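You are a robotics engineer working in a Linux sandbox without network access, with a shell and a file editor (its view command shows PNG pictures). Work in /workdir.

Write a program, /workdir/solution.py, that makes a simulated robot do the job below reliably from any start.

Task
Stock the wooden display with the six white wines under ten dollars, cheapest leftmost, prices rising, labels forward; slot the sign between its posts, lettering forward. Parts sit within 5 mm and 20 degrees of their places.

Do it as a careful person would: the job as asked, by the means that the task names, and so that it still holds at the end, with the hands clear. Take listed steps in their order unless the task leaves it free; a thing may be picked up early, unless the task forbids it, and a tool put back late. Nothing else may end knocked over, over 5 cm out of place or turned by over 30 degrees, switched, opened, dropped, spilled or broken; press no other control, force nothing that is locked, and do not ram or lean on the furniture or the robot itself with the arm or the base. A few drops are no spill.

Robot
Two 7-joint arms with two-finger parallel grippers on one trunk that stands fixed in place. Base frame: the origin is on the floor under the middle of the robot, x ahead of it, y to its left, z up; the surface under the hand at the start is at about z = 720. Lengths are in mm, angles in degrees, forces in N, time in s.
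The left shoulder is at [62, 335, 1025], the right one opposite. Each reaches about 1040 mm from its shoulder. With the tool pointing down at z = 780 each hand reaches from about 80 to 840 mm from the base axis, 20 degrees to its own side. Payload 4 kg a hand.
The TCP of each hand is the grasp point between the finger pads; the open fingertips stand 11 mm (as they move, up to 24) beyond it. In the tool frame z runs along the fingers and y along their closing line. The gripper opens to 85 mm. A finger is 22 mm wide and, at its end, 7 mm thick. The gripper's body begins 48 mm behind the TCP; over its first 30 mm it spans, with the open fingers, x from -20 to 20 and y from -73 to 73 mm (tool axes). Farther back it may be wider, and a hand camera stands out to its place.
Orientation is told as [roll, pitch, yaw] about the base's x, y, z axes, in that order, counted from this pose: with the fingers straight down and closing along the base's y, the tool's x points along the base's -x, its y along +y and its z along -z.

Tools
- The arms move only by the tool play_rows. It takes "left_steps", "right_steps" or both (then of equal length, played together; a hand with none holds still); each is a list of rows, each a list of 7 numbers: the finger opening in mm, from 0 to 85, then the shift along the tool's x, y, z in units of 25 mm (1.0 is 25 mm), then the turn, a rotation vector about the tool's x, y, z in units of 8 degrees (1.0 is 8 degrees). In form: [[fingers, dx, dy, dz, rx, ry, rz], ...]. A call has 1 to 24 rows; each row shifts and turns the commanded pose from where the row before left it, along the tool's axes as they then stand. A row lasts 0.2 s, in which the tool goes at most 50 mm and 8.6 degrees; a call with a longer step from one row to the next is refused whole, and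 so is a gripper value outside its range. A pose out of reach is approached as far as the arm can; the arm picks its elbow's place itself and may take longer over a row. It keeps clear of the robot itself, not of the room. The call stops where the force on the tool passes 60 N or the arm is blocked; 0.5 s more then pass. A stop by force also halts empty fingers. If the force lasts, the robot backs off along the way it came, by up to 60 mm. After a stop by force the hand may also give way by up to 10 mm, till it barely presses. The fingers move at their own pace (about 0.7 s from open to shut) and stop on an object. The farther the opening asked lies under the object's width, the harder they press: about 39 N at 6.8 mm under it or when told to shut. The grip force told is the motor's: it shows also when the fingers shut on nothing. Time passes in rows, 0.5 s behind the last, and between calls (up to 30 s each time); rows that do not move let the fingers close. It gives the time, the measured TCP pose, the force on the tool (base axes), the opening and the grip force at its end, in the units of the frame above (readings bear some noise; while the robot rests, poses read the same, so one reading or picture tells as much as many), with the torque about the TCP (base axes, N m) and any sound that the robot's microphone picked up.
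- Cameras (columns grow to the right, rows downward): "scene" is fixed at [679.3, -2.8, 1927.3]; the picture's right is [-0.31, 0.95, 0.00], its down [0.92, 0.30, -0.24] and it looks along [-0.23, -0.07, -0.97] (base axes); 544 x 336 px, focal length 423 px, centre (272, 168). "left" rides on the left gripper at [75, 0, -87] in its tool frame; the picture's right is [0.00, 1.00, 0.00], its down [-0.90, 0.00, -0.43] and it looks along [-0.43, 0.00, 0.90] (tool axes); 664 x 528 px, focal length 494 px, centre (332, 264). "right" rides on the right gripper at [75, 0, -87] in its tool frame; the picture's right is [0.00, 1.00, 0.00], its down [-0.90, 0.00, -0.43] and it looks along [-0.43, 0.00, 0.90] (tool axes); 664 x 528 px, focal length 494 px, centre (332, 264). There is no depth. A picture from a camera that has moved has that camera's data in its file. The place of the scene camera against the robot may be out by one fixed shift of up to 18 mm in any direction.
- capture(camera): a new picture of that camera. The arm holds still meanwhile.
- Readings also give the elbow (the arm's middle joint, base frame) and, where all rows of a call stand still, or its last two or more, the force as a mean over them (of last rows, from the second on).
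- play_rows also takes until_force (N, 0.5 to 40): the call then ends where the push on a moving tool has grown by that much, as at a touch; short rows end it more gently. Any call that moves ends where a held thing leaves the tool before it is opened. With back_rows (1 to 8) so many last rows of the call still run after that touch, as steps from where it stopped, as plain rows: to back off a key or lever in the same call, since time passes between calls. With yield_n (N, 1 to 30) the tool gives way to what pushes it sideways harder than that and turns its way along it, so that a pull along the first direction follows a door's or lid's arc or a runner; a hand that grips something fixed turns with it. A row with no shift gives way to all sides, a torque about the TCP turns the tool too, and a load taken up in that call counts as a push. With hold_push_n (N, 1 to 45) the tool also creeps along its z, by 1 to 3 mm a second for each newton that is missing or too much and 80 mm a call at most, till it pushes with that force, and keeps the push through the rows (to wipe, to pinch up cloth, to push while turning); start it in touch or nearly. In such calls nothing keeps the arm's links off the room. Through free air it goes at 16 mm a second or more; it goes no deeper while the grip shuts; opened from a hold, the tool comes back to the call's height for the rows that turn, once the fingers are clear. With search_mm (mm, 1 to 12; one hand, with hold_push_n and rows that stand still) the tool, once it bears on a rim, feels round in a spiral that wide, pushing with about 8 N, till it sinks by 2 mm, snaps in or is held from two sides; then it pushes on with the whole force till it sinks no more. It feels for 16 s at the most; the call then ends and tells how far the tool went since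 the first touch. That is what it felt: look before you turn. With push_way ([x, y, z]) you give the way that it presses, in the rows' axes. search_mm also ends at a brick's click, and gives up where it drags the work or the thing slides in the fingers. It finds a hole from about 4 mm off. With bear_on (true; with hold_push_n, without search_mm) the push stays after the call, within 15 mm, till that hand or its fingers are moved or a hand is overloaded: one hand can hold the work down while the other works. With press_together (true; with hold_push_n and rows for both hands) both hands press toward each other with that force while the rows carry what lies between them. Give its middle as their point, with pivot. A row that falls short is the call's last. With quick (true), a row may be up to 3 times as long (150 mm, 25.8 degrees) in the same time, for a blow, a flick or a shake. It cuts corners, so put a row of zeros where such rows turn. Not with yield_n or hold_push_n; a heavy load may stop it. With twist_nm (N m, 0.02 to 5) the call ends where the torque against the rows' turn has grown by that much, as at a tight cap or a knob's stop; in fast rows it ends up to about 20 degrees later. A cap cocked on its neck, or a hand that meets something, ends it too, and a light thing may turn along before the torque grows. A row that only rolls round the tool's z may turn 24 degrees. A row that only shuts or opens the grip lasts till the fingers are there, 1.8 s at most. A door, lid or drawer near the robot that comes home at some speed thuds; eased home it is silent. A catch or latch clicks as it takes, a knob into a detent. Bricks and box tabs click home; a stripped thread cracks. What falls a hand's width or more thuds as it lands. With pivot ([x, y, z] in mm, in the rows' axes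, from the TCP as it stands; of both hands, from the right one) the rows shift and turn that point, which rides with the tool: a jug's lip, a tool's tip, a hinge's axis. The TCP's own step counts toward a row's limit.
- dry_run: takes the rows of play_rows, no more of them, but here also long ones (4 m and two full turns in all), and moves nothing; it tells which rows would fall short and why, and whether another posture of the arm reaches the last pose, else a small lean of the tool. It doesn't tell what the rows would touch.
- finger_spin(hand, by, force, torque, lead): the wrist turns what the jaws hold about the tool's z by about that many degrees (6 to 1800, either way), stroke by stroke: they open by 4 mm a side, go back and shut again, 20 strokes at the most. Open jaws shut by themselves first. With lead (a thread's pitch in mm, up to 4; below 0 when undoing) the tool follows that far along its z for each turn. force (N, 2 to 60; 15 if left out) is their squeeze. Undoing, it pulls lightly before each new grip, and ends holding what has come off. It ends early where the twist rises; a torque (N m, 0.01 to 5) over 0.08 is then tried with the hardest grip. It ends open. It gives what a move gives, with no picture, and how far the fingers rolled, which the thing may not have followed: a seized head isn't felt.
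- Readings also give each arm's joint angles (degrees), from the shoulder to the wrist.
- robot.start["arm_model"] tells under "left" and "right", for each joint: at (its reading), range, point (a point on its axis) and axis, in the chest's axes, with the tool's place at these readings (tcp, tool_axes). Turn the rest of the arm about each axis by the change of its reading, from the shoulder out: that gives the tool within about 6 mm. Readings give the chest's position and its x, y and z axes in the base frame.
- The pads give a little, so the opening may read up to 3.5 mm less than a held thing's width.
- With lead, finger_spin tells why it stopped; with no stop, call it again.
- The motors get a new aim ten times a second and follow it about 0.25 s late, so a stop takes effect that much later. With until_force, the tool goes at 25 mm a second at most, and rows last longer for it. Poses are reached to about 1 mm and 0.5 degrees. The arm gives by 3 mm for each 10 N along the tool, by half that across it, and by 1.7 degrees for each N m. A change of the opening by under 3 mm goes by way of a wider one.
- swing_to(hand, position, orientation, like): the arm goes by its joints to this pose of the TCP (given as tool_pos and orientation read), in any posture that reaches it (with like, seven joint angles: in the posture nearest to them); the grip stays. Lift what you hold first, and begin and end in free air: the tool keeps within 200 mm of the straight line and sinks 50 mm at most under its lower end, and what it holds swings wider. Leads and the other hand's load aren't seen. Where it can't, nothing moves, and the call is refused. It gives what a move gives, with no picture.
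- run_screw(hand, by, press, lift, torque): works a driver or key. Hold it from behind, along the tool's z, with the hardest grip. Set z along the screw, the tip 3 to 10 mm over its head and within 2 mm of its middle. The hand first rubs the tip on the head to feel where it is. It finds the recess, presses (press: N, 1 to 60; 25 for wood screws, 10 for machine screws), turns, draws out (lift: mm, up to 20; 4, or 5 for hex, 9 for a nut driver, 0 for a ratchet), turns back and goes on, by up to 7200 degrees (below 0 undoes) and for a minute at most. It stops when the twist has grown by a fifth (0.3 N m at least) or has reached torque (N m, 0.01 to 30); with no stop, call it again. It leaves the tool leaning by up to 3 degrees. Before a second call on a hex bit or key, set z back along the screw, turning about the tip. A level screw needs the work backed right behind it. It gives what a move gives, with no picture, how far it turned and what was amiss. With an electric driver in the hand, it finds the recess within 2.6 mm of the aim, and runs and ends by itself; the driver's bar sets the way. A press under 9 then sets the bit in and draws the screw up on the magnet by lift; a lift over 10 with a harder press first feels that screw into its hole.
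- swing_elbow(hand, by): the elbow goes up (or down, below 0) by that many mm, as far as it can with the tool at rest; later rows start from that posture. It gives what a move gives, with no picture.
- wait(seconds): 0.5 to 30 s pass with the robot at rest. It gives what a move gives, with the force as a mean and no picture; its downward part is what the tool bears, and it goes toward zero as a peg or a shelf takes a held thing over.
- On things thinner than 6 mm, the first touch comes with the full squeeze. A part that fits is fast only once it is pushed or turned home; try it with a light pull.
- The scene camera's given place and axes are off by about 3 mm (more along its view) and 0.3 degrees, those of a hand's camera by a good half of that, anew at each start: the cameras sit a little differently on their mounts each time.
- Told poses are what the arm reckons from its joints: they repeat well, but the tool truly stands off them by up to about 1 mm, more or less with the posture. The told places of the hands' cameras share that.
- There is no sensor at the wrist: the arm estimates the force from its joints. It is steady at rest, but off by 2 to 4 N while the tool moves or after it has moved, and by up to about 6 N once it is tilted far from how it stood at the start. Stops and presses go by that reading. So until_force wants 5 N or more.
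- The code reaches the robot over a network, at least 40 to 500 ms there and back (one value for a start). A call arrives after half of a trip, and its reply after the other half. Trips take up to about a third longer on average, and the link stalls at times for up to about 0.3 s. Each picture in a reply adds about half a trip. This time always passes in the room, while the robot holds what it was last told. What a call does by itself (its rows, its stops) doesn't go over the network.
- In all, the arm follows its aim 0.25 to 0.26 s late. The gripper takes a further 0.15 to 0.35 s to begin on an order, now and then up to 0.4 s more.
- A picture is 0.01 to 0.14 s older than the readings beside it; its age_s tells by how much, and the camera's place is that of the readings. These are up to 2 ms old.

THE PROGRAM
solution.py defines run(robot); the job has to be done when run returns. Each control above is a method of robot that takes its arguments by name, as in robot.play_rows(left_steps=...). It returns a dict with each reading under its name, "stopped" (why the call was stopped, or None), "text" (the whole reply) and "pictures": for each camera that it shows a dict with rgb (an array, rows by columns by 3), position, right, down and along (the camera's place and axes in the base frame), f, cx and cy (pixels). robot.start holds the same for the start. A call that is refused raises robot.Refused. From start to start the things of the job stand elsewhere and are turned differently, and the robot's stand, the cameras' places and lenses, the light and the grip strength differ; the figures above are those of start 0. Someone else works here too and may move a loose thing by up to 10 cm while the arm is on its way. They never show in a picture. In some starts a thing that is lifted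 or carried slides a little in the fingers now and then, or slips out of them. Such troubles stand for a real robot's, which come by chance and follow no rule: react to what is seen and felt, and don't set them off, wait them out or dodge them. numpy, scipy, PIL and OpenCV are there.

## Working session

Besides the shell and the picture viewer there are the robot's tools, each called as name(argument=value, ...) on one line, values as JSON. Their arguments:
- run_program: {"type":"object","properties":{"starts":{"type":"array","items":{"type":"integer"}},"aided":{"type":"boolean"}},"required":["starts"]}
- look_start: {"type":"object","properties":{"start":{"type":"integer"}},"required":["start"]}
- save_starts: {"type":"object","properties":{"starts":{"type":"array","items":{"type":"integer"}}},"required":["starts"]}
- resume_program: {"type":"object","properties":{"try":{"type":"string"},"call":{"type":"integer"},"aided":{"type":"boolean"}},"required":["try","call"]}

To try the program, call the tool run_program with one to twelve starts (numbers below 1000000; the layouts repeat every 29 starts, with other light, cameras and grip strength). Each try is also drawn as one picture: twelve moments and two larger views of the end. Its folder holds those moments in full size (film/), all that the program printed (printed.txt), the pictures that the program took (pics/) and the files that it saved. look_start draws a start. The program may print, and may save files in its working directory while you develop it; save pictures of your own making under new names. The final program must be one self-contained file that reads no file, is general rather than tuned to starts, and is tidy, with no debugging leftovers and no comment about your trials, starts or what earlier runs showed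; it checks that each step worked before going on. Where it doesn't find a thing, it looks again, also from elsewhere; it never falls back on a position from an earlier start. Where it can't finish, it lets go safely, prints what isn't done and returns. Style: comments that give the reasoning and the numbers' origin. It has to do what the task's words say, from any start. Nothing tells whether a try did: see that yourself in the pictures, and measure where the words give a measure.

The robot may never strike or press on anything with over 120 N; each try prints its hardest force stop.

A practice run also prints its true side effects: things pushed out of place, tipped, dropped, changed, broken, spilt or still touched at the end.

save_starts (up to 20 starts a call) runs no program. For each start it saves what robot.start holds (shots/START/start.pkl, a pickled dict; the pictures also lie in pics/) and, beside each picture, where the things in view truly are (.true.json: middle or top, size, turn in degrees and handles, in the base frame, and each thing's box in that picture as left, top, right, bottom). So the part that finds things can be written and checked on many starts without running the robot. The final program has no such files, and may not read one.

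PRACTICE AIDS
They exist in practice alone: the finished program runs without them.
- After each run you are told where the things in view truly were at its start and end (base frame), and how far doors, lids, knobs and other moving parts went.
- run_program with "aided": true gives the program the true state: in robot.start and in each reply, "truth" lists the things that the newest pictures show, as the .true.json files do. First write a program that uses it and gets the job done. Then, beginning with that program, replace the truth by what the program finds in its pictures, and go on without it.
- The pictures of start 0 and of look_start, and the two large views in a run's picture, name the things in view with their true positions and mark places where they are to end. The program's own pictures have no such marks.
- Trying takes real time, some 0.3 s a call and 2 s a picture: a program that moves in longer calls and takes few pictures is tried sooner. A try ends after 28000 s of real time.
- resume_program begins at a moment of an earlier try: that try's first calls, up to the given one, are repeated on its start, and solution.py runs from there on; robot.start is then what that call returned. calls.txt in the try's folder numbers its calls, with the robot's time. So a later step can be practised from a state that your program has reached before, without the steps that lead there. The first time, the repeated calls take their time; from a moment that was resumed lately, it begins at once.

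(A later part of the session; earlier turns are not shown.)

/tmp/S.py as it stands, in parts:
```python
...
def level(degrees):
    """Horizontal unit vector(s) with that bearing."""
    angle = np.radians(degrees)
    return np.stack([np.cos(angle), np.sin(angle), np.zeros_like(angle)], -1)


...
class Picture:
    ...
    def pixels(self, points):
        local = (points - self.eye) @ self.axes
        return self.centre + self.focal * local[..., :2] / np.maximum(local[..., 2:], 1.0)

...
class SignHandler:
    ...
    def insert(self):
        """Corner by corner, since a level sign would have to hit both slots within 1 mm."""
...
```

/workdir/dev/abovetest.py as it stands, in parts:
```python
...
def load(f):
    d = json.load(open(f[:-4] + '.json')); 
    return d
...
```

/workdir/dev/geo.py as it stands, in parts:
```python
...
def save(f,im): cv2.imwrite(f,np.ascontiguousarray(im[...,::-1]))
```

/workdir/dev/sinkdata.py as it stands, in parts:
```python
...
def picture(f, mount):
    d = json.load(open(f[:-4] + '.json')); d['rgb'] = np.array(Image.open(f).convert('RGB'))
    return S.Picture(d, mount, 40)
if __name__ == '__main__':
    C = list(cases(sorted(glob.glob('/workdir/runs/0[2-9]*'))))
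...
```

```bash
cd /workdir && cat src/20_arm.py src/60_eyes.py && cat dev/wrap.py
```

```text
# ---------------------------------------------------------------------------------------------
# Moving an arm
# ---------------------------------------------------------------------------------------------

ROWS_PER_CALL = 24
FREE_PACE, CARRY_PACE = (45.0, 8.0), (20.0, 6.0)    # mm and degrees a row
LIFT_PACE, FINE_PACE = (10.0, 3.0), (5.0, 1.5)
APPROACH = 75.0                         # along the fingers; their tips then clear a cap by 18 mm
TOUCH = 7.0                             # N; the force reading wanders by up to 4 N in motion
MAST = (-60, 0, 55, 3000)               # x, y, radius and top of the pole on the robot's trunk
ELBOW_UP = [0, 12, 0, 70, 0, 75, 0]     # joint angles with all four roll joints mid-range
ELBOW_RADIUS = 60.0


def play(ways, **options):
    """One call that takes each arm through its poses. Returns why it stopped early, or None."""
    steps = {arm.side + "_steps": arm.rows(poses).tolist() for arm, poses in ways.items()}
    reply = next(iter(ways)).robot.play_rows(**steps, **options)
    for arm in ways:
        arm.reply = reply
    if not reply["stopped"] and any(norm((arm.pose - ways[arm][-1])[:3]) > 8 for arm in ways):
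        return "the hand fell short of its aim"
    return reply["stopped"]


class Arm:
    """One arm: turns poses into rows, keeps its elbow up and finds free ways."""

    def __init__(self, robot, side, world):
        self.robot, self.side, self.world = robot, side, world
        self.outward = 1 if side == "left" else -1
        self.shoulder = (np.array(robot.start["chest position"])
                         + robot.start["arm_model"][side]["point"][1])
        self.other = None
        self.opening = OPEN
        self.reply = robot.start

    def reading(self, name):
        return np.array(self.reply["%s_%s" % (self.side, name)], float)

    @property
    def pose(self):
        """As measured. Every call's rows are reckoned from it, so that errors don't add up."""
        turn = Rotation.from_euler("xyz", self.reading("orientation"), degrees=True)
        return pose_from_axes(self.reading("tool_pos"), turn.as_matrix() @ FINGERS_DOWN)

    def home(self):
        """Well over the bottles and posts, clear of the wall and of the other arm's work."""
        return make_pose([450.0, 0.8 * self.world.middle + self.outward * 400.0, 1250.0], 0.0, 25.0)

    def obstacles(self, without=None, other_at=None):
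        """All that stands in this arm's way: the things, the robot's fixed parts, the other arm.

        The robot keeps its own distance from itself, so its parts count 25 mm thicker.
        """
        other_at = self.other.pose if other_at is None else other_at
        centres, radii, _ = arm_balls(self.other.shoulder, other_at, OPEN)
        fixed = [MAST, (*self.shoulder[:2], 72, 1200), (*self.other.shoulder[:2], 90, 1500)]
        return self.world.obstacles(without, fixed, (centres, radii + 25))

    def margins(self, poses, obstacles, opening, load=0.0):
        """Clearance (mm) and ease (degrees) at each pose."""
        centres, radii, ease = arm_balls(self.shoulder, poses, opening, load)
        room = np.full(ease.shape, -9.0)
        room[ease > -9] = obstacles.room(centres[ease > -9], radii)
        return room, ease

    def rows(self, poses):
        """The rows from the measured pose through these poses."""
        poses = np.vstack([self.pose, poses])
        axes = tool_axes(poses)
        shifts = np.einsum("nij,ni->nj", axes[:-1], np.diff(poses[:, :3], axis=0))
        turns = Rotation.from_matrix(np.swapaxes(axes[:-1], 1, 2) @ axes[1:]).as_rotvec(True)
        return np.column_stack([np.full(len(shifts), self.opening), shifts / 25, turns / 8])

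    def rows_in_one_call(self, poses):
        """The arm lets its elbow wander sideways, by up to half of the wrist's travel. So a call
        goes no farther than leaves the elbow off the wall, nor farther than 250 mm."""
        wrists = posture(self.shoulder, np.vstack([self.pose, poses]))[1]
        travel = np.cumsum(norm(np.diff(wrists, axis=0)))
        elbow_room = self.world.wall - ELBOW_RADIUS - self.reading("elbow")[1]
        return np.clip(np.searchsorted(travel, min(1.3 * elbow_room, 250)), 1, ROWS_PER_CALL)

    def raise_strayed_elbow(self):
        strayed = norm(self.reading("elbow") - posture(self.shoulder, self.pose)[0]) > 70
        if strayed:
            self.reply = self.robot.swing_elbow(hand=self.side, by=150)
        return strayed

    def follow(self, waypoints, pace, **options):
        """Goes along the waypoints. Returns why it stopped early, or None."""
        waypoints = np.array(waypoints, float)
        while len(waypoints):
            waypoints[:, 3] += 360 * round((self.pose[3] - waypoints[0, 3]) / 360)
            poses = densify(np.vstack([self.pose, waypoints]), *pace)[1:]
            count = self.rows_in_one_call(poses)
            stopped = play({self: poses[:count]}, **options)
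            if stopped:
                return stopped
            waypoints = poses[count:]
            if pace in (FREE_PACE, CARRY_PACE) and self.raise_strayed_elbow():
                if not len(waypoints):          # the swing leaves the tool a little off
                    return play({self: poses[-1:]})
        return None

    def set_fingers(self, opening):
        self.opening = opening
        play({self: [self.pose, self.pose]})

    def rest(self):
        """Lets a load that has shifted settle, for a steady reading of force and fingers."""
        self.reply = self.robot.wait(seconds=1.5)

    def let_go(self, opening):
        self.set_fingers(opening)
        self.follow([backed_off(self.pose, APPROACH)], CARRY_PACE)

    def rise(self):
        """Straight up to where a swing, which may sink by 50 mm, passes over everything."""
        self.follow([shifted(self.pose, max(1230 - self.pose[2], 0) * UP)], FREE_PACE)

    def swing_out(self):
        """From high up, by the joints, into the posture that posture() describes. It ends ahead of
        home: only where the upper arm leans are joints 1 and 3 told apart."""
        pose = shifted(self.home(), 120 * level(0.0))
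        orientation = Rotation.from_matrix(tool_axes(pose) @ FINGERS_DOWN).as_euler("xyz", True)
        try:
            self.reply = self.robot.swing_to(hand=self.side, position=pose[:3].tolist(),
                                             orientation=orientation.tolist(), like=ELBOW_UP)
        except self.robot.Refused:
            return False
        return not self.reply["stopped"]

    def way_to(self, goal, opening):
        """Waypoints to the goal, or None: straight, else by one or two points in the air."""
        obstacles, start = self.obstacles(), self.pose
        ends = np.array([start, goal])
        end_room, end_ease = self.margins(ends, obstacles, opening)

        def is_free(way):
            poses = densify(way, 12.0, 4.0)
            if posture(self.shoulder, poses)[2].min() < min(end_ease.min(), 0) - 1:
                return False
            # Near an end the hand may be as close to things as it is there; farther on, 25 mm off.
            from_ends = norm(poses[:, None, :3] - ends[:, :3])
            needed = np.minimum((np.maximum(end_room, -5) - 3 + 0.1 * from_ends).min(1), 25)
            return (self.margins(poses, obstacles, opening)[0] >= needed).all()

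        ways, chance = [], np.random.default_rng(0)
        for turn in (wrap(goal[3] - start[3]) + np.array([0, 360, -360])):
            if abs(turn) > 330:
                continue
            end = np.r_[goal[:3], start[3] + turn, goal[4:]]
            ways.append([start, end])
            for count in range(150):
                rise = [0, 0, chance.uniform(0, 250), 0, 0, 0]
                scatter = np.array([1, 1, 0.5, 0.3, 0.2, 0]) * count * chance.normal(size=(2, 6))
                ways.append([start, *(np.array([start, end]) + rise + scatter / 2), end])
                ways.append([start, (start + end) / 2 + rise + scatter[0], end])
        ways.sort(key=lambda way: norm(np.diff(way, axis=0) * [1, 1, 1, 3, 3, 3]).sum())
        return next((way for way in ways if is_free(way)), None)

    def travel(self, goal, opening):
        way = self.way_to(goal, max(opening, self.opening))
        if way is None:
            return False
        self.opening = opening
        stopped = self.follow(way, FREE_PACE)
        if stopped:
            raise Trouble("the %s arm didn't get through: %s" % (self.side, stopped))
        return True

    @property
    def wound(self):
        """While the upper arm stands upright, joints 1 and 3 wind up against each other; and a
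        wrist that has been straight may go on bent the other way, with joint 6 below 0."""
        joints = self.reading("joint angles")
        return abs(joints[2]) > 60 or joints[5] < -10

    def travel_home(self):
        return norm(self.pose[:3] - self.home()[:3]) < 10 or self.travel(self.home(), self.opening)

    def unwind(self):
        if not self.travel_home():
            self.rise()
        self.swing_out()

    def park(self):
        if self.wound or not self.travel_home():
            self.unwind()
            if not self.travel_home():
                raise Trouble("the %s arm finds no way out" % self.side)

    def go(self, goal, opening=OPEN):
        """Takes the empty hand to the goal, if need be by way of home. False if it finds no way."""
        if self.wound:
            self.unwind()
        return self.travel(goal, opening) or (self.travel_home() and self.travel(goal, opening))

    def go_before(self, grip, opening):
        """Under a load the joints can't be unwound, so an arm that arrives wound comes anew."""
        goal = backed_off(grip, APPROACH)
        return self.go(goal, opening) and (not self.wound or self.go(goal, opening))


# ---------------------------------------------------------------------------------------------
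# Looking
# ---------------------------------------------------------------------------------------------

@dataclass
class Overview:
    """A picture of the fixed camera, with the balls that cover the arms in it."""
    picture: Picture
    centres: np.ndarray
    radii: np.ndarray

    def shows(self, point):
        sight = unit(self.picture.eye - point)
        past_arms = (norm(np.cross(self.centres - point, sight)) - self.radii).min()
        return past_arms > 40 and self.picture.shows(point, 15)

    def patch(self, point):
        """The edges round the point, which stay when an arm's shadow turns a bright cap dark.
        The patch reaches 32 mm: a cap's radius, and the 18 mm that the camera may be off."""
        span = np.linspace(-32, 32, 25)[:, None]
        tones = self.picture.tones(point + span * level(0.0) + span[:, None] * level(90.0))
        edges = colour_edges(tones, 0.05).ravel()
        return unit(edges - edges.mean())

    def likeness(self, other, point):
        return np.vdot(self.patch(point), other.patch(point)).real


class Eyes:
    """Finds the things, and notices when they are no longer where they were."""

    def __init__(self, robot, world, arms):
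        self.robot, self.world, self.arms = robot, world, arms
        self.mounts = {camera: np.zeros(6) for camera in (*SIDES, "scene")}
        self.calibrated = False
        self.overviews, self.moved_before = [], {}
        self.chance = np.random.default_rng(0)

    def picture(self, camera, opening):
        data = self.robot.capture(camera=camera)["pictures"][camera]
        return Picture(data, self.mounts[camera], opening)

    def take_overview(self):
        centres, radii = [], []
        for arm in self.arms:
            balls = arm_balls(arm.shoulder, arm.pose, OPEN)
            centres += [*balls[0], arm.reading("elbow"), (arm.reading("elbow") + arm.shoulder) / 2]
            radii += [*balls[1], ELBOW_RADIUS, 110]
        picture = self.picture("scene", opening=np.inf)         # no fingers stand before it
        self.overviews.append(Overview(picture, np.array(centres), np.array(radii)))

    def note_own_move(self, bottle):
        self.moved_before[bottle] = len(self.overviews)

    def check_unmoved(self):
        """Compares each neck and each end of the sign with the overviews that showed it.

        A patch matches its earlier self by over 0.55, and one 12 mm or more away by under 0.35.
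        Any earlier overview will do, so that no false alarm is given twice.
        """
        self.take_overview()
        *earlier, now = self.overviews
        marks = [(bottle, bottle.foot + 275 * UP, self.moved_before.get(bottle, 0))
                 for bottle in self.world.bottles]
        marks += [("the sign", end, 0) for end in self.world.sign.at(0, [-160, 160], SIGN_HEIGHT)]
        for thing, point, since in marks:
            before = [old for old in earlier[since:] if old.shows(point) and now.shows(point)]
            if before and all(now.likeness(old, point) < 0.5 for old in reversed(before)):
                raise Trouble("%s seems to have been moved" % thing)

    def look_round(self, scatter):
        """Pictures from the SURVEY's views. The right arm begins: no wall is on its side."""
        pictures, pockets, found = [], [], None
        for arm in self.arms[::-1]:
            for x, outward, z, heading, slant in SURVEY:
                eye = [x, self.world.middle + arm.outward * outward, z]
                eye += self.chance.uniform(-scatter, scatter, 3)
                if arm.go(camera_pose(eye, arm.outward * heading, slant)):
                    pictures.append(self.picture(arm.side, OPEN))
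                    if not self.calibrated:
                        rims = circle_sights(pictures[-1], RIM_Z, POCKET_RINGS)
                        pockets += [sight for sight in rims if sight.clean]
                        found = find_display(pockets)
                        self.world.display = found and found[0]
            arm.park()
        if self.world.display is None:
            raise Trouble("the display is not to be seen")
        sights = [sight for picture in pictures for sight in cap_sights(picture, self.world)]
        caps = find_caps(pictures, sights)
        if not self.calibrated:
            calibrate([self.mounts[side] for side in SIDES], *found, caps)
            self.calibrated = True
        bottles = [Bottle(middle_of(cap) - BOTTLE_HEIGHT * UP, find_facing(cap)[0], is_white(cap))
                   for cap in caps]
        return bottles, find_sign(pictures, self.world.display)

    def survey(self):
        """Finds everything anew. Every survey after the first looks from slightly other places."""
        world = self.world
        for arm in self.arms:
            arm.park()
        world.in_doubt, scatter = True, 25 if self.overviews else 0
        for _ in range(2):
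            self.take_overview()
            (bottles, sign), scatter = self.look_round(scatter), 25
            if len(bottles) >= max(len(world.bottles), POCKET_COUNT) and sign is not None:
                break
        if sign is None:
            raise Trouble("the sign is not to be seen upright in its stand")
        for k, new in enumerate(bottles):
            for old in world.bottles:
                if norm(old.foot[:2] - new.foot[:2]) < 30:      # too near to be another bottle
                    old.foot, old.facing, bottles[k] = new.foot, new.facing, old
                    old.white = old.white or new.white
        world.bottles, world.sign, world.in_doubt = bottles, sign, False
        world.note_table()

    def look_closely(self, arm, bottle):
        """Corrects the bottle's place from just over it. Returns the shift and the turn."""
        picture = self.picture(arm.side, arm.opening)
        sights = [sight for sight in circle_sights(picture, bottle.top[2], CAP_RINGS)
                  if sight.score > 0.55 and norm(sight.foot - bottle.foot) < 25]
        if not sights:
            raise Trouble("%s is not there" % bottle)
        shift = sights[0].foot - bottle.foot
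        facing, lead = find_facing(sights[:1])
        turn = wrap(facing - bottle.facing) if lead > 0.15 else 0.0
        # What was known and what is seen now are each good to 2 mm: small differences are split.
        bottle.foot = bottle.foot + (shift / 2 if norm(shift) < 4 else shift)
        bottle.facing += turn
        return norm(shift), abs(turn)

    def check_sign_from_above(self):
        """With both hands just over it, where they hide it from the fixed camera. From there its
        place shows well only across its length, which is what matters to the fingers."""
        pictures, sign = [self.picture(arm.side, OPEN) for arm in self.arms], self.world.sign

        def contrast(back):
            return sum(outline_contrast(p, Frame(sign.at(back, 0), sign.yaw)) for p in pictures)

        # Beyond 60 mm the search would meet the table's edge, which makes a dark outline too.
        if abs(max(np.arange(-60, 60, 0.5), key=contrast)) > 6:
            raise Trouble("the sign seems to have been moved")

    def see_slotted_sign(self):
        """Whether the sign sits home with its lettering forward; from up to three places."""
        sign, tried = self.world.sign, []
        for _, arm, pose in slot_views(self.world, self.arms):
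            if len(tried) < 3 and all(norm(pose[:3] - other[:3]) > 60 for other in tried):
                tried.append(pose)
                arm.other.park()
                found = arm.go(pose) and find_lettering(self.picture(arm.side, OPEN), sign)
                if found and norm(found[0] - sign.origin) < 5 and abs(found[1]) < 2:
                    return True
        return False

    def read_tag(self, bottle, views):
        """Tries up to four views, 60 mm or more apart, until the price is beyond doubt."""
        tried = []
        for _, arm, pose in views:
            if len(tried) < 4 and all(norm(pose[:3] - other[:3]) > 60 for other in tried):
                tried.append(pose)
                arm.other.park()
                self.check_unmoved()
                if arm.go(pose):
                    picture = self.picture(arm.side, OPEN)
                    price, sureness = read_price(picture, bottle.foot, bottle.facing)
                    if sureness > 0.3:  # right readings reach over 0.7, wrong ones under 0.1
                        bottle.price = price
                        return
        bottle.tag_tried = True


# ------------------------------------------------------------------ development logging only
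_run = run
def run(robot):
    import pickle, time, traceback, os
    np.set_printoptions(suppress=True, precision=1, linewidth=200)
    LOG = open('log.txt', 'w'); JOINTS = open('joints.txt', 'w'); shots = []; S = {'T': {}, 'now': {}, 'n': 0, 't': 0, 'arms': None}
    def log(*a): print('[%d %.0f]' % (S['n'], S['t']), *a, file=LOG, flush=True)
    if 'arm_model' not in robot.start: robot.start['arm_model'] = pickle.load(open('/workdir/shots/2/start.pkl','rb'))['arm_model']
    class Proxy:
        Refused = robot.Refused; start = robot.start
        def __getattr__(self, name):
            def call(**k):
                r = getattr(robot, name)(**k); S['n'] += 1; S['t'] = r.get('time_s', S['t'])
                print(S['n'], name, S.get('tag'), *[np.r_[r[a + '_tool_pos'], r[a + '_joint angles']].round().astype(int) for a in SIDES if a + '_tool_pos' in r], [l[:150] for l in r.get('text', '').split('\n') if 'reach' in l], file=JOINTS, flush=True)
                if name == 'capture':
                    S['now'] = {t['name'][:5]: t for t in r.get('truth') or []}; S['T'].update(S['now'])
                    shots.append((k['camera'], S.get('tag', ''), r.get('truth') or [], {a.side: (a.pose, a.opening) for a in S['arms']}))
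                elif r.get('stopped') and S.get('tag') not in ('stand_at',): log('   stop', S.get('tag'), r['stopped'][:70])
                return r
            return call
    def axis(t): return np.array([*t['centre'][:2], t['foot_top_z'][0]]) - 6 * level(t['yaw'] - 90.)
    def vs(b, foot=None):
        foot = b.foot if foot is None else foot
        T = {n: t for n, t in S['T'].items() if n != 'chalk'}
        if not T: return ''
        n = min(T, key=lambda n: norm(axis(T[n]) - foot))
        return '%s%s err %s f%.0f tilt %s' % (n, '' if n in S['now'] else '?', foot - axis(T[n]), wrap(b.facing - T[n]['yaw'] + 90), T[n]['tilt'])
    def hook(cls, name, after=None, before=None):
        f = getattr(cls, name)
        def g(self, *a, **k):
            old = S.get('tag'); S['tag'] = name
            if before: before(self, *a)
            try: r = f(self, *a, **k)
            except Trouble as e:
                log('   raised in', name, e); raise
            finally: S['tag'] = old
            if after: after(self, r, *a)
            return r
        setattr(cls, name, g)
    def surveyed(e, r):
        w = e.world; log('SURVEY display', w.display.origin[:2], '%.2f' % w.display.yaw, 'sign', w.sign.origin[:2], '%.2f' % w.sign.yaw, len(w.bottles))
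        for b in w.bottles: log('    ', b, 'facing %.0f' % b.facing, b.white, vs(b))
        S['mounts'] = e.mounts
    hook(Eyes, 'survey', surveyed)
    hook(Eyes, 'check_unmoved')
    hook(Eyes, 'read_tag', lambda e, r, b, v: log('TAG', b, '%.2f' % v[0][0], vs(b)[:5]))
    hook(Eyes, 'look_closely', lambda e, r, a, b: log('   close', np.array(r), vs(b)))
    hook(BottleHandler, 'run', None, lambda h: log('MOVE', h.bottle, h.arm.side, h.move.grip.round(), '->', h.move.carry[-1].round(), 'cost %.0f' % h.move.cost, len(h.move.carry)))
    hook(BottleHandler, 'take', lambda h, r: log('   took', h.arm.reading('finger_gap'), h.empty_force))
    hook(BottleHandler, 'look_at_sink', lambda h, r: log('   sink', h.sink, 'at', h.reached, h.foot.round(), h.arm.reading('finger_gap'), h.arm.reading('ft_force') - h.empty_force, vs(h.bottle, h.foot)))
    hook(BottleHandler, 'stand_at', lambda h, r, g: log('   stood', h.foot - g))
    hook(SignHandler, 'run', None, lambda h: log('SIGN', h.way.lean, h.way.retilt, [g.pose for g in h.grips]))
    def felt(h, r, *a):
        log('   felt', np.array(h.way.display.local(h.corners)).T.ravel(), POST_TOP_Z - h.corners[:, 2], *[np.r_[a.reading('ft_force'), a.reading('finger_gap')].round() for a in h.arms])
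    for name in ('feel', 'carry', 'retilt', 'put_back', 'draw_out'): hook(SignHandler, name, felt)
    for name in ('enter_right', 'enter_left', 'insert'): hook(SignHandler, name, lambda h, r, *a, name=name: log('  ', name, r))
    hook(Eyes, 'check_sign_from_above')
    hook(Eyes, 'see_slotted_sign', lambda e, r: log('SEEN', r, S['T'].get('chalk')))
    g = globals()
    for name in ('find_sign', 'find_lettering'):
        def logged(*a, f=g[name], name=name):
            r = f(*a); log('  ', name, r); return r
        g[name] = logged
    init = Job.__init__
    def job_init(self, robot):
        init(self, robot); S['arms'] = self.arms
        if 'preset' in g: preset(self)
    Job.__init__ = job_init
    t0 = time.process_time()
    try: _run(Proxy())
    finally:
        if 'preset' in globals(): print(open('log.txt').read()[-4500:])
        log('cpu %.0f' % (time.process_time() - t0)); pickle.dump(shots, open('shots.pkl', 'wb')); pickle.dump(S.get('mounts'), open('mounts.pkl', 'wb'))
```

```bash
cd /workdir && time python dev/sinkdata.py
```

```text
1431
[((0, -5), 223), ((0, 0), 288), ((0, 5), 10), ((0, 25), 2), ((0, 30), 2), ((15, -5), 302), ((15, 0), 192), ((15, 25), 1), ((15, 30), 1), ((15, 35), 2), ((15, 40), 7), ((30, -5), 130), ((30, 0), 76), ((30, 5), 2), ((30, 10), 3), ((30, 25), 26), ((30, 30), 61), ((30, 35), 20), ((30, 40), 1), ((45, -5), 41), ((45, 0), 20), ((45, 5), 4), ((60, -5), 8), ((60, 0), 9)]
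-9 5 1289 [-5.7 -2.3 -0.3  2.8 49.8]
5 20 19 [-16.5 -14.4  -1.4   0.2   0.9]
20 50 123 [-3.8 -2.7 -0.3  3.8  5. ]
real	5m24.297s
user	4m8.535s
sys	1m11.072s
```

```bash
cd /workdir && cat > dev/sinkvol.py <<'EOF'
"""Stores for each case a crop of the picture so that variants of find_sink can be tried fast."""
import sys, pickle
sys.path.insert(0, '/workdir/dev')
from sinkdata import *
C = pickle.load(open('/tmp/sinkcases.pkl', 'rb'))
import collections
by = collections.defaultdict(list)
for c in C: by[c[0].split('/')[3]].append(c)
print(len(by))
for r in sorted(by)[-14:]:
    print(r, len(by[r]), sorted(set(int(round(c[3][4])) for c in by[r])), 'max true', round(max(c[5] for c in by[r])))
EOF
python dev/sinkvol.py; grep -n "sink\|MOVE\|took\|raised" runs/046_start758545/log.txt | cut -c1-170 | head -70
```

```text
41
044_start28 33 [0, 15, 30, 60] max true 1
044_start93 28 [0, 15, 30] max true 1
046_start245656 29 [0, 15, 30] max true 1
046_start30454 40 [0, 15, 16, 60] max true 36
046_start343620 29 [0, 15, 30, 60] max true 1
046_start506586 31 [-1, 0, 15, 30] max true 1
046_start594844 31 [0, 30, 45] max true 12
046_start622512 33 [0, 15] max true 0
046_start659018 38 [0, 15, 29, 30, 31] max true 2
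046_start706000 37 [-1, 0, 15, 30] max true 6
046_start707794 34 [0, 15] max true 1
046_start758545 32 [0, 30] max true 1
046_start801449 30 [0, 15, 16, 30, 45] max true 2
046_start802569 34 [0, 15, 30, 45] max true 1
21:[116 181] MOVE the bottle for $6.99 at (796, -328) right [ 796. -328.  983.    0.   30.    0.] -> [ 575.   50. 1041.   26.   30.    0.] cost 1052 40
23:[126 199]    took 29.2 [ 0.2  1.8 -2.2]
24:[128 201]    sink 18.0 at 0 [ 794. -330.  726.] 29.2 [ -0.1  -1.8 -13.1] riesl err [ -2.7  -0.9 -17.5] f1 tilt 0
25:[130 203]    sink 5.0 at 0 [ 794. -330.  715.] 29.2 [ -0.4  -1.9 -11.3] riesl err [-2.3  0.1 -4.8] f1 tilt 0
28:[136 213]    raised in run the bottle for $6.99 at (796, -328) slid far down in the fingers
41:[186 266] MOVE the bottle for $6.99 at (801, -330) right [ 801. -330.  983.    0.   30.    0.] -> [ 575.   50. 1041.   28.   30.    0.] cost 1072 39
43:[193 282]    took 29.2 [-1.4  1.3 -1.8]
44:[195 284]    sink 2.0 at 0 [ 801. -331.  742.] 29.2 [  0.2  -2.1 -12.8] riesl err [-0.8  0.3 -1.8] f-2 tilt 1
45:[197 291]    sink 0 at 10 [ 775. -174.  749.] 29.2 [  1.2  -2.9 -12.7] riesl err [-0.   1.1  0.3] f-39 tilt 0
46:[199 297]    sink 8.0 at 20 [718. -62. 770.] 29.2 [  1.4  -4.1 -13. ] riesl err [-0.2  0.6 -7.8] f-25 tilt 0
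47:[202 304]    sink 0 at 30 [633. -13. 786.] 29.2 [  0.7  -3.5 -11.5] riesl err [-0.5  0.4  0. ] f-24 tilt 0
48:[204 308]    sink 18.0 at 38 [574.  48. 760.] 29.2 [  0.1  -2.3 -12.2] riesl err [  0.2   0.2 -18.4] f-29 tilt 0
51:[210 317] MOVE the bottle for $9.79 at (395, -452) right [ 395. -452.  983.  -10.    0.    0.] -> [ 574. -310. 1041.  -10.    0.    0.] cost 510 25
53:[217 330]    took 28.8 [-0.1  1.9 -0.4]
54:[219 331]    sink 42.0 at 0 [ 394. -453.  702.] 28.8 [  0.1  -2.5 -13.5] viogn err [ -0.3  -0.2 -42.1] f-5 tilt 0
55:[221 333]    sink 42.0 at 0 [ 393. -455.  702.] 28.8 [  0.6  -2.9 -13.8] viogn err [ -1.   -0.8 -41.7] f-5 tilt 0
57:[225 339]    raised in run the bottle for $9.79 at (394, -452) slid far down in the fingers
70:[276 397] MOVE the bottle for $9.79 at (393, -456) right [ 393. -456.  983.  -10.    0.    0.] -> [ 574. -310. 1041.  -10.    0.    0.] cost 511 26
72:[282 413]    took 28.8 [-0.6 -0.2 -1. ]
73:[284 414]    sink 48.0 at 0 [ 392. -457.  695.] 28.8 [ -1.3  -1.8 -13.7] viogn err [ -0.2   0.2 -48.6] f-5 tilt 0
74:[286 416]    sink 44.0 at 0 [ 393. -456.  707.] 28.8 [ -0.8  -1.4 -13.3] viogn err [ -0.1  -0.4 -44. ] f-5 tilt 0
76:[290 422]    raised in run the bottle for $9.79 at (393, -456) slid far down in the fingers
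89:[335 470] MOVE the bottle for $9.79 at (392, -458) right [ 392. -458.  983.  -10.    0.    0.] -> [ 574. -310. 1041.  -10.    0.    0.] cost 515 26
91:[341 486]    took 28.8 [ 1.3  1.  -1.5]
92:[343 487]    sink 46.0 at 0 [ 391. -457.  698.] 28.8 [ -1.4  -2.3 -13.3] viogn err [  0.1   0.9 -45.6] f-5 tilt 0
93:[345 488]    sink 42.0 at 0 [ 391. -457.  706.] 28.8 [ -1.7  -1.8 -11.7] viogn err [  0.4   0.8 -42.2] f-5 tilt 0
95:[349 494]    raised in run the bottle for $9.79 at (391, -458) slid far down in the fingers
108:[393 542] MOVE the bottle for $9.79 at (391, -458) right [ 391. -458.  983.  -10.    0.    0.] -> [ 574. -310. 1041.  -10.    0.    0.] cost 514 26
110:[399 558]    took 28.8 [ 0.7  1.4 -1. ]
111:[401 560]    sink 50.0 at 0 [ 390. -458.  693.] 28.8 [  0.5  -1.5 -13.6] viogn err [  0.1   0.1 -49.8] f-5 tilt 0
112:[403 561]    sink 46.0 at 0 [ 390. -459.  707.] 28.8 [  0.2  -2.3 -14.5] viogn err [  0.4   0.2 -46.4] f-5 tilt 0
114:[407 568]    raised in run the bottle for $9.79 at (390, -459) slid far down in the fingers
127:[455 620] MOVE the bottle for $9.79 at (390, -459) right [ 390. -459.  983.  -10.    0.    0.] -> [ 574. -310. 1041.  -10.    0.    0.] cost 522 26
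129:[461 636]    took 28.8 [ 1.9  2.  -1.4]
130:[463 638]    sink 40.0 at 0 [ 388. -460.  704.] 28.8 [ -1.9  -1.7 -13.6] viogn err [ -0.7   0.4 -39.8] f-5 tilt 0
131:[465 638]    sink 45.0 at 0 [ 388. -459.  697.] 28.8 [ -1.9  -1.3 -11.8] viogn err [ -0.8   0.5 -44.9] f-5 tilt 0
133:[469 645]    raised in run the bottle for $9.79 at (389, -459) slid far down in the fingers
146:[521 703] MOVE the bottle for $9.79 at (390, -461) right [ 390. -461.  983.  -10.    0.    0.] -> [ 574. -310. 1041.   -8.    0.    0.] cost 522 26
148:[527 719]    took 28.8 [ 1.9  2.  -1.1]
149:[529 720]    sink 46.0 at 0 [ 389. -462.  698.] 28.8 [ -1.2  -2.2 -14.4] viogn err [ -1.2  -0.2 -46.4] f-5 tilt 0
150:[531 722]    sink 49.0 at 0 [ 389. -462.  699.] 28.8 [ -1.8  -2.6 -13.9] viogn err [ -0.9  -0.5 -48.9] f-5 tilt 0
152:[535 728]    raised in run the bottle for $9.79 at (389, -462) slid far down in the fingers
165:[581 777] MOVE the bottle for $9.79 at (390, -463) right [ 390. -463.  983.  -10.    0.    0.] -> [ 574. -310. 1041.  -10.    0.    0.] cost 522 27
167:[587 792]    took 28.8 [ 1.4  2.3 -0.7]
168:[589 794]    sink 46.0 at 0 [ 389. -464.  698.] 28.8 [ -1.   -2.6 -14.9] viogn err [  0.2  -0.5 -45.3] f-5 tilt 0
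169:[591 795]    sink 44.0 at 0 [ 390. -463.  704.] 28.8 [  0.2  -2.1 -14.1] viogn err [ -0.2  -0.3 -43.6] f-5 tilt 0
171:[595 801]    raised in run the bottle for $9.79 at (389, -463) slid far down in the fingers
184:[644 850] MOVE the bottle for $9.79 at (389, -464) right [ 389. -464.  983.  -10.    0.    0.] -> [ 574. -310. 1041.  -10.    0.    0.] cost 526 27
186:[650 866]    took 28.8 [ 0.9  0.7 -2.4]
187:[652 867]    sink 42.0 at 0 [ 388. -464.  703.] 28.8 [ -1.1  -1.1 -12.7] viogn err [ -0.2   0.8 -42.3] f-3 tilt 0
188:[654 868]    sink 44.0 at 0 [ 388. -464.  700.] 28.8 [ -1.   -1.4 -11.8] viogn err [ -1.1   0.5 -43.6] f-3 tilt 0
190:[658 874]    raised in run the bottle for $9.79 at (388, -465) slid far down in the fingers
203:[707 930] MOVE the bottle for $9.79 at (389, -466) right [ 389. -466.  983.  -10.    0.    0.] -> [ 574. -310. 1041.  -10.    0.    0.] cost 527 27
205:[713 947]    took 28.8 [ 1.9  0.8 -2.1]
206:[715 948]    sink 0.0 at 0 [ 388. -468.  745.] 28.8 [ -1.4  -1.  -13.3] viogn err [-0.5 -0.7 -0.4] f-5 tilt 0
207:[717 953]    sink 48.0 at 10 [ 455. -396.  728.] 28.8 [ -1.5  -3.5 -13. ] viogn err [ -0.3   0.7 -48.1] f-6 tilt 0
208:[719 955]    sink 48.0 at 10 [ 454. -396.  702.] 28.8 [ -0.6  -1.4 -11. ] viogn err [ -0.8   0.8 -48. ] f-6 tilt 0
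210:[723 961]    raised in run the bottle for $9.79 at (388, -466) slid far down in the fingers
223:[768 1011] MOVE the bottle for $9.79 at (454, -397) right [ 454. -397.  983.  -10.    0.    0.] -> [ 574. -310. 1041.  -10.    0.    0.] cost 409 17
225:[774 1026]    took 28.8 [ 1.   0.8 -0.4]
226:[776 1028]    sink 47.0 at 0 [ 453. -396.  731.] 28.8 [  0.2  -1.5 -13.7] viogn err [  0.2   0.9 -46.4] f-5 tilt 0
227:[778 1030]    sink 45.0 at 0 [ 453. -395.  704.] 28.8 [ -0.3  -1.1 -13. ] viogn err [ -0.2   1.5 -45. ] f-5 tilt 0
229:[782 1036]    raised in run the bottle for $9.79 at (453, -397) slid far down in the fingers
242:[834 1090] MOVE the bottle for $9.79 at (454, -397) right [ 454. -397.  983.  -10.    0.    0.] -> [ 574. -310. 1041.  -10.    0.    0.] cost 409 17
244:[840 1107]    took 28.8 [ 1.6  1.1 -0.4]
245:[842 1109]    sink 42.0 at 0 [ 453. -397.  735.] 28.8 [ -1.1  -1.9 -14.9] viogn err [ -1.1   0.1 -41.6] f-5 tilt 0
246:[844 1111]    sink 46.0 at 0 [ 452. -397.  697.] 28.8 [  0.4  -2.1 -12.8] viogn err [ -0.7   0.7 -45.8] f-5 tilt 0
248:[848 1118]    raised in run the bottle for $9.79 at (453, -398) slid far down in the fingers
261:[894 1167] MOVE the bottle for $9.79 at (454, -399) right [ 454. -399.  983.  -10.    0.    0.] -> [ 574. -310. 1041.  -10.    0.    0.] cost 410 17
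263:[900 1183]    took 29.2 [ 2.1  1.2 -1.7]
```

```bash
cd /workdir && cat src/30_plan.py
```

```text
# ---------------------------------------------------------------------------------------------
# Planning a bottle's move
# ---------------------------------------------------------------------------------------------

GRIP_HEIGHT = BOTTLE_HEIGHT - 33.0      # the pads lie just under the lip, the palm 15 mm over it
GRIP_TILTS = (0.0, 15.0, 30.0, 45.0, 60.0)
HEADING_STEP = 5.0
HEADINGS = np.arange(-180.0, 180.0, HEADING_STEP)

# A bottle is carried just over whatever lies below it. It still clears that after sliding a
# little, and if it slips further it lands softly, with its lip still between the fingers.
CARRY_LOW, CARRY_HIGH = TABLE_Z + 25.0, RIM_Z + 18.0


def carry_height(world, feet):
    """High from 85 mm off the display or the sign's stand: a radius, and as much again to climb."""
    near = np.minimum(world.off_display(feet), world.off_sign(feet)) < 85
    return np.where(near, CARRY_HIGH, CARRY_LOW)


@dataclass
class Move:
    """One grip of a bottle: the tool's poses from lifting it to holding it over its goal."""
    arm: Arm
    grip: np.ndarray
    carry: np.ndarray
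    goal: np.ndarray
    facing: float
    cost: float


class Ways:
    """Cheapest ways from one cell to all the others, over a grid of tolls."""

    def __init__(self, toll, start):
        self.shape = toll.shape
        index = np.pad(np.arange(toll.size).reshape(toll.shape), 2, constant_values=-1)
        tolls, links = np.append(toll, np.inf), []
        for step in ((0, 1), (1, 0), (1, 1), (1, -1), (1, 2), (2, 1), (1, -2), (2, -1)):
            here, there = index.ravel(), np.roll(index, step, (0, 1)).ravel()
            price = (tolls[here] + tolls[there]) / 2 * np.hypot(*step)
            links.append(np.array([price, here, there])[:, np.isfinite(price)])
        price, here, there = np.hstack(links)
        graph = sparse.csr_matrix((price, (here.astype(int), there.astype(int))), (toll.size,) * 2)
        costs, self.before = dijkstra(graph, False, np.ravel_multi_index(start, self.shape), True)
        self.costs = costs.reshape(self.shape)

    def cells_to(self, goal):
        cells = [np.ravel_multi_index(goal, self.shape)]
        while self.before[cells[-1]] >= 0:
            cells.append(self.before[cells[-1]])
        return np.unravel_index(cells[::-1], self.shape)


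def rounded(way, passes):
    """The way with its corners rounded and its ends kept."""
    way = np.array(way, float)
    for _ in range(passes):
        way[1:-1] = (way[:-2] + way[1:-1] + way[2:]) / 3
    return way


class FloorMap:
    """Cheapest ways for a bottle that is carried low, among the other things, from one place."""

    CELL = 7.5                          # divides the pockets' pitch: a lane's middle is on the grid

    def __init__(self, world, obstacles, start):
        self.world, self.start = world, start
        self.backs, self.lefts = self.CELL * np.arange(-48, 56), self.CELL * np.arange(-84, 85)
        self.points = world.display.at(self.backs[:, None], self.lefts[None, :], TABLE_Z)
        room = obstacles.room_beside(self.points, BODY_RADIUS)
        # Narrow places cost more, which centres the way in them. So do the display and the table's
        # surroundings, where a bottle that slipped might land on an edge.
        unsafe = (world.off_display(self.points) < 40) | ~world.over_table(self.points)
        toll = 1 + (25 / np.maximum(room, 1)) ** 2 + 2.0 * unsafe
        toll[room < 2] = np.inf
        toll[self.cell(start)] = min(toll[self.cell(start)], 1e3)
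        self.ways = Ways(toll * self.CELL, self.cell(start))

    def cell(self, point):
        back, left = self.world.display.local(point)
        return np.argmin(abs(self.backs - back)), np.argmin(abs(self.lefts - left))

    def cost(self, point):
        return self.ways.costs[self.cell(point)]

    def way(self, goal):
        """Feet about 10 mm apart from the start to the goal."""
        feet = np.vstack([self.start, self.points[self.ways.cells_to(self.cell(goal))][1:-1], goal])
        feet = densify(make_pose(feet * [1, 1, 0], 0, 0), 10.0, 1.0)[:, :3]
        feet[:, 2] = carry_height(self.world, feet)
        return rounded(feet, 3)


class Mover:
    """Plans moves of one bottle among the others as they now stand."""

    def __init__(self, world, arms, bottle, least_room=5.0, least_ease=0.0):
        self.world, self.arms, self.bottle = world, arms, bottle
        self.least_room, self.least_ease = least_room, least_ease
        self.things = world.obstacles(without=bottle)
        self.obstacles = {arm: arm.obstacles(bottle, arm.other.home()) for arm in arms}
        self.maps, self.ratings = {}, {}

    def floor_map(self, foot):
        if tuple(foot) not in self.maps:
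            self.maps[tuple(foot)] = FloorMap(self.world, self.things, foot)
        return self.maps[tuple(foot)]

    def penalty(self, room, ease):
        """Infinite where it can't be done; nothing from 25 mm of room and 12 degrees of ease on."""
        penalty = 12 * np.maximum(25 - room, 0) + 8 * np.maximum(12 - ease, 0)
        return np.where((room >= self.least_room) & (ease >= self.least_ease), penalty, np.inf)

    def rating(self, arm, foot, tilt):
        """For each heading, the penalty of coming to, gripping and lifting a bottle there.
        A grip like one that has failed is a last resort; after two failures it is ruled out."""
        key = (arm, tuple(foot), tilt)
        if key not in self.ratings:
            grips = make_pose(foot + GRIP_HEIGHT * UP, HEADINGS, tilt)
            poses = np.array([grips, backed_off(grips, APPROACH / 2), backed_off(grips, APPROACH),
                              shifted(grips, (carry_height(self.world, foot) - foot[2]) * UP)])
            room, ease = arm.margins(poses, self.obstacles[arm], NECK_OPENING, BOTTLE_WEIGHT)
            failures = sum(norm((grips - old)[:, [0, 1, 4]]) + abs(wrap(HEADINGS - old[3])) < 25
                           for hand, old in self.bottle.failed_grips if hand is arm)
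            doubt = np.where(failures < 2, 500 * failures, np.inf)
            self.ratings[key] = self.penalty(room.min(0), ease.min(0)) + doubt
        return self.ratings[key]

    def grips(self, start, goal, turn):
        """(penalty, arm, tilt, heading) of the grips that work at both ends, the best first."""
        found = []
        for arm, tilt in itertools.product(self.arms, GRIP_TILTS):
            at_goal = np.roll(self.rating(arm, goal, tilt), -round(turn / HEADING_STEP))
            both = self.rating(arm, start, tilt) + at_goal
            both += 0.3 * (abs(HEADINGS) + abs(wrap(HEADINGS + turn))) + 0.5 * tilt
            found += [(both[k], arm, tilt, HEADINGS[k])
                      for k in np.argsort(both)[:12:3] if np.isfinite(both[k])]
        return sorted(found, key=lambda grip: grip[0])

    def plan(self, start, facing, goal, new_facing):
        """The best Move that does it in one grip, or None.

        The floor map gives the bottle's way. Where along it the hand turns is a second search,
        over the steps of that way and the turn made so far, up to a full turn either way.
        """
        least_turn = wrap(new_facing - facing)
        grips = self.grips(start, goal, least_turn)
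        if not grips or not np.isfinite(self.floor_map(start).cost(goal)):
            return None
        feet = self.floor_map(start).way(goal)
        count = len(HEADINGS)
        turns = np.arange(-count, count + 1)
        tags = tag_middles(feet[:, None] + 125 * UP, facing + turns * HEADING_STEP)
        tag_penalty = self.penalty(self.things.room_beside(tags, 11).min(-1) + 3, 90)
        hand_penalty, best = {}, None
        for grip_penalty, arm, tilt, heading in grips:
            if best is not None and grip_penalty >= best.cost:
                break
            if (arm, tilt) not in hand_penalty:
                poses = make_pose(feet[:, None] + GRIP_HEIGHT * UP, HEADINGS, tilt)
                hand_penalty[arm, tilt] = self.penalty(
                    *arm.margins(poses, self.obstacles[arm], NECK_WIDTH, BOTTLE_WEIGHT))
            columns = (np.searchsorted(HEADINGS, heading) + turns) % count
            penalty = np.maximum(hand_penalty[arm, tilt][:, columns], tag_penalty)
            ways = Ways(1 + penalty / 20, (0, count))
            ends = np.flatnonzero(turns % count == round(least_turn / HEADING_STEP) % count)
            end = ends[np.argmin(ways.costs[-1, ends])]
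            if not np.isfinite(ways.costs[-1, end]):
                continue
            steps, columns = ways.cells_to((len(feet) - 1, end))
            turn = HEADING_STEP * abs(turns[end])
            cost = grip_penalty + penalty[steps, columns].max() + 0.2 * turn
            if best is None or cost < best.cost:
                headings = heading + turns[columns] * HEADING_STEP
                headings += np.linspace(0, wrap(heading + least_turn - headings[-1]), len(steps))
                carry = rounded(make_pose(feet[steps] + GRIP_HEIGHT * UP, headings, tilt), 2)
                grip = make_pose(start + GRIP_HEIGHT * UP, heading, tilt)
                best = Move(arm, grip, carry, goal, wrap(new_facing), float(cost))
        if best is not None:
            best.cost += self.floor_map(start).cost(goal)
        return best

    def plan_from_here(self, goal, new_facing):
        return self.plan(self.bottle.foot, self.bottle.facing, goal, new_facing)

    def rest_spots(self):
        """Free places on the table where the bottle could be stood, with its own place first."""
        spots = self.floor_map(self.bottle.foot).points[3::6, 2::6].reshape(-1, 3)
        free = ((self.things.room_beside(spots, TAG_REACH) > 15)
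                & (self.world.off_display(spots) > BODY_RADIUS + 18)
                & (self.world.off_sign(spots) > BODY_RADIUS + 45) & self.world.over_table(spots))
        return ([] if self.bottle.in_pocket else [self.bottle.foot]) + list(spots[free])

    def plan_by_rest_spot(self, goal, new_facing):
        """The first of two grips: to a spot and a turn from which one more grip does the rest."""
        here, there = self.floor_map(self.bottle.foot), self.floor_map(goal)
        options = []
        for spot in self.rest_spots():
            turned = []
            for facing in new_facing + np.arange(-180, 180, 30):
                first = self.grips(self.bottle.foot, spot, wrap(facing - self.bottle.facing))
                second = self.grips(spot, goal, wrap(new_facing - facing)) if first else []
                if second:
                    cost = first[0][0] + second[0][0] + here.cost(spot) + there.cost(spot)
                    turned.append((cost, spot, facing))
            options += sorted(turned, key=lambda option: option[0])[:3]
        for _, spot, facing in sorted(options, key=lambda option: option[0]):
            move = self.plan_from_here(spot, facing)
            if move is not None and self.plan(spot, facing, goal, new_facing) is not None:
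                return move
        return None

    def plan_to_show_tag(self):
        """A turn, on the spot or elsewhere, after which a camera can see the tag well."""
        here, options = self.floor_map(self.bottle.foot), []
        for spot, turn in itertools.product(self.rest_spots(), np.arange(-180, 180, 30)):
            grips = self.grips(self.bottle.foot, spot, turn)
            if grips and (turn or here.cost(spot)):
                options.append((grips[0][0] + here.cost(spot), spot, self.bottle.facing + turn))
        for _, spot, facing in sorted(options, key=lambda option: option[0])[:60]:
            views = tag_views(self.world, self.arms, self.bottle, spot, facing)
            move = self.plan_from_here(spot, facing) if views and views[0][0] > 1 else None
            if move is not None:
                return move
        return None
```

```bash
cd /workdir && cat > dev/sinkshow.py <<'EOF'
import sys, pickle
sys.path.insert(0, '/workdir/dev')
from sinkdata import *
import cv2
C = pickle.load(open('/tmp/sinkcases.pkl', 'rb'))
def tile(c, gain=True):
    p = picture(c[0], c[2]); t = c[6]
    axis = np.array([*t['centre'][:2], t['foot_top_z'][1]]) - 6 * S.level(t['yaw'] - 90.)
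    rgb = p.rgb[250:528, 202:462].astype(float)
    rgb = np.clip(255 * (rgb / 255) ** 0.55, 0, 255).astype(np.uint8)
    im = cv2.resize(rgb, None, fx=1.5, fy=1.5, interpolation=cv2.INTER_CUBIC)
    for centre, col in ((axis, (0, 255, 0)), (c[4] - c[5] * S.UP, (255, 0, 0))):
        for r in (9.25, 13.9):
            for q in p.pixels(centre + r * S.level(np.arange(0, 360, 15.))):
                cv2.circle(im, (int((q[0] - 202 + .5) * 1.5), int((q[1] - 250 + .5) * 1.5)), 1, col, -1)
    off = axis - c[4]
    cv2.putText(im, 'tilt %.0f along %.1f acr %.1f s %.0f' % (c[3][4], off @ S.level(c[3][3]), off @ S.level(c[3][3] + 90), c[5]), (3, 14), 0, 0.5, (255, 255, 0), 1)
    return im
if __name__ == '__main__':
    D = [c for c in C if '758545' in c[0]]
    pick = [D[k] for k in (0, 2, 4, 6, 7, 9, 23, 27)]
    T = [tile(c) for c in pick]
    Image.fromarray(np.vstack([np.hstack(T[:4]), np.hstack(T[4:])])).save('/workdir/tmp/above.png')
    A = []
    for c in C:
        t = c[6]; axis = np.array([*t['centre'][:2], t['foot_top_z'][1]]) - 6 * S.level(t['yaw'] - 90.); off = axis - c[4]
        A.append((off @ S.level(c[3][3]), off @ S.level(c[3][3] + 90), c[5]))
    A = np.array(A); m = A[:, 2] < 5
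    print(np.percentile(A[m], [0, 1, 5, 50, 95, 99, 100], axis=0).round(1)); print(np.percentile(A[~m], [0, 1, 5, 50, 95, 99, 100], axis=0).round(1))
EOF
python dev/sinkshow.py
```

```text
[[-3.6 -3.6 -3.9]
 [-2.9 -1.8 -1.9]
 [-1.8 -1.2 -1.3]
 [ 0.1 -0.  -0.2]
 [ 2.1  1.3  1.2]
 [ 2.9  1.9  4. ]
 [ 3.8  3.5  4.9]]
[[-21.1  -8.    5.2]
 [-14.6  -4.9   5.6]
 [ -8.   -3.3   6.1]
 [ -2.3   0.5  31.1]
 [  4.3   2.7  40.1]
 [  5.4   3.6  41.5]
 [  6.    3.7  41.7]]
```

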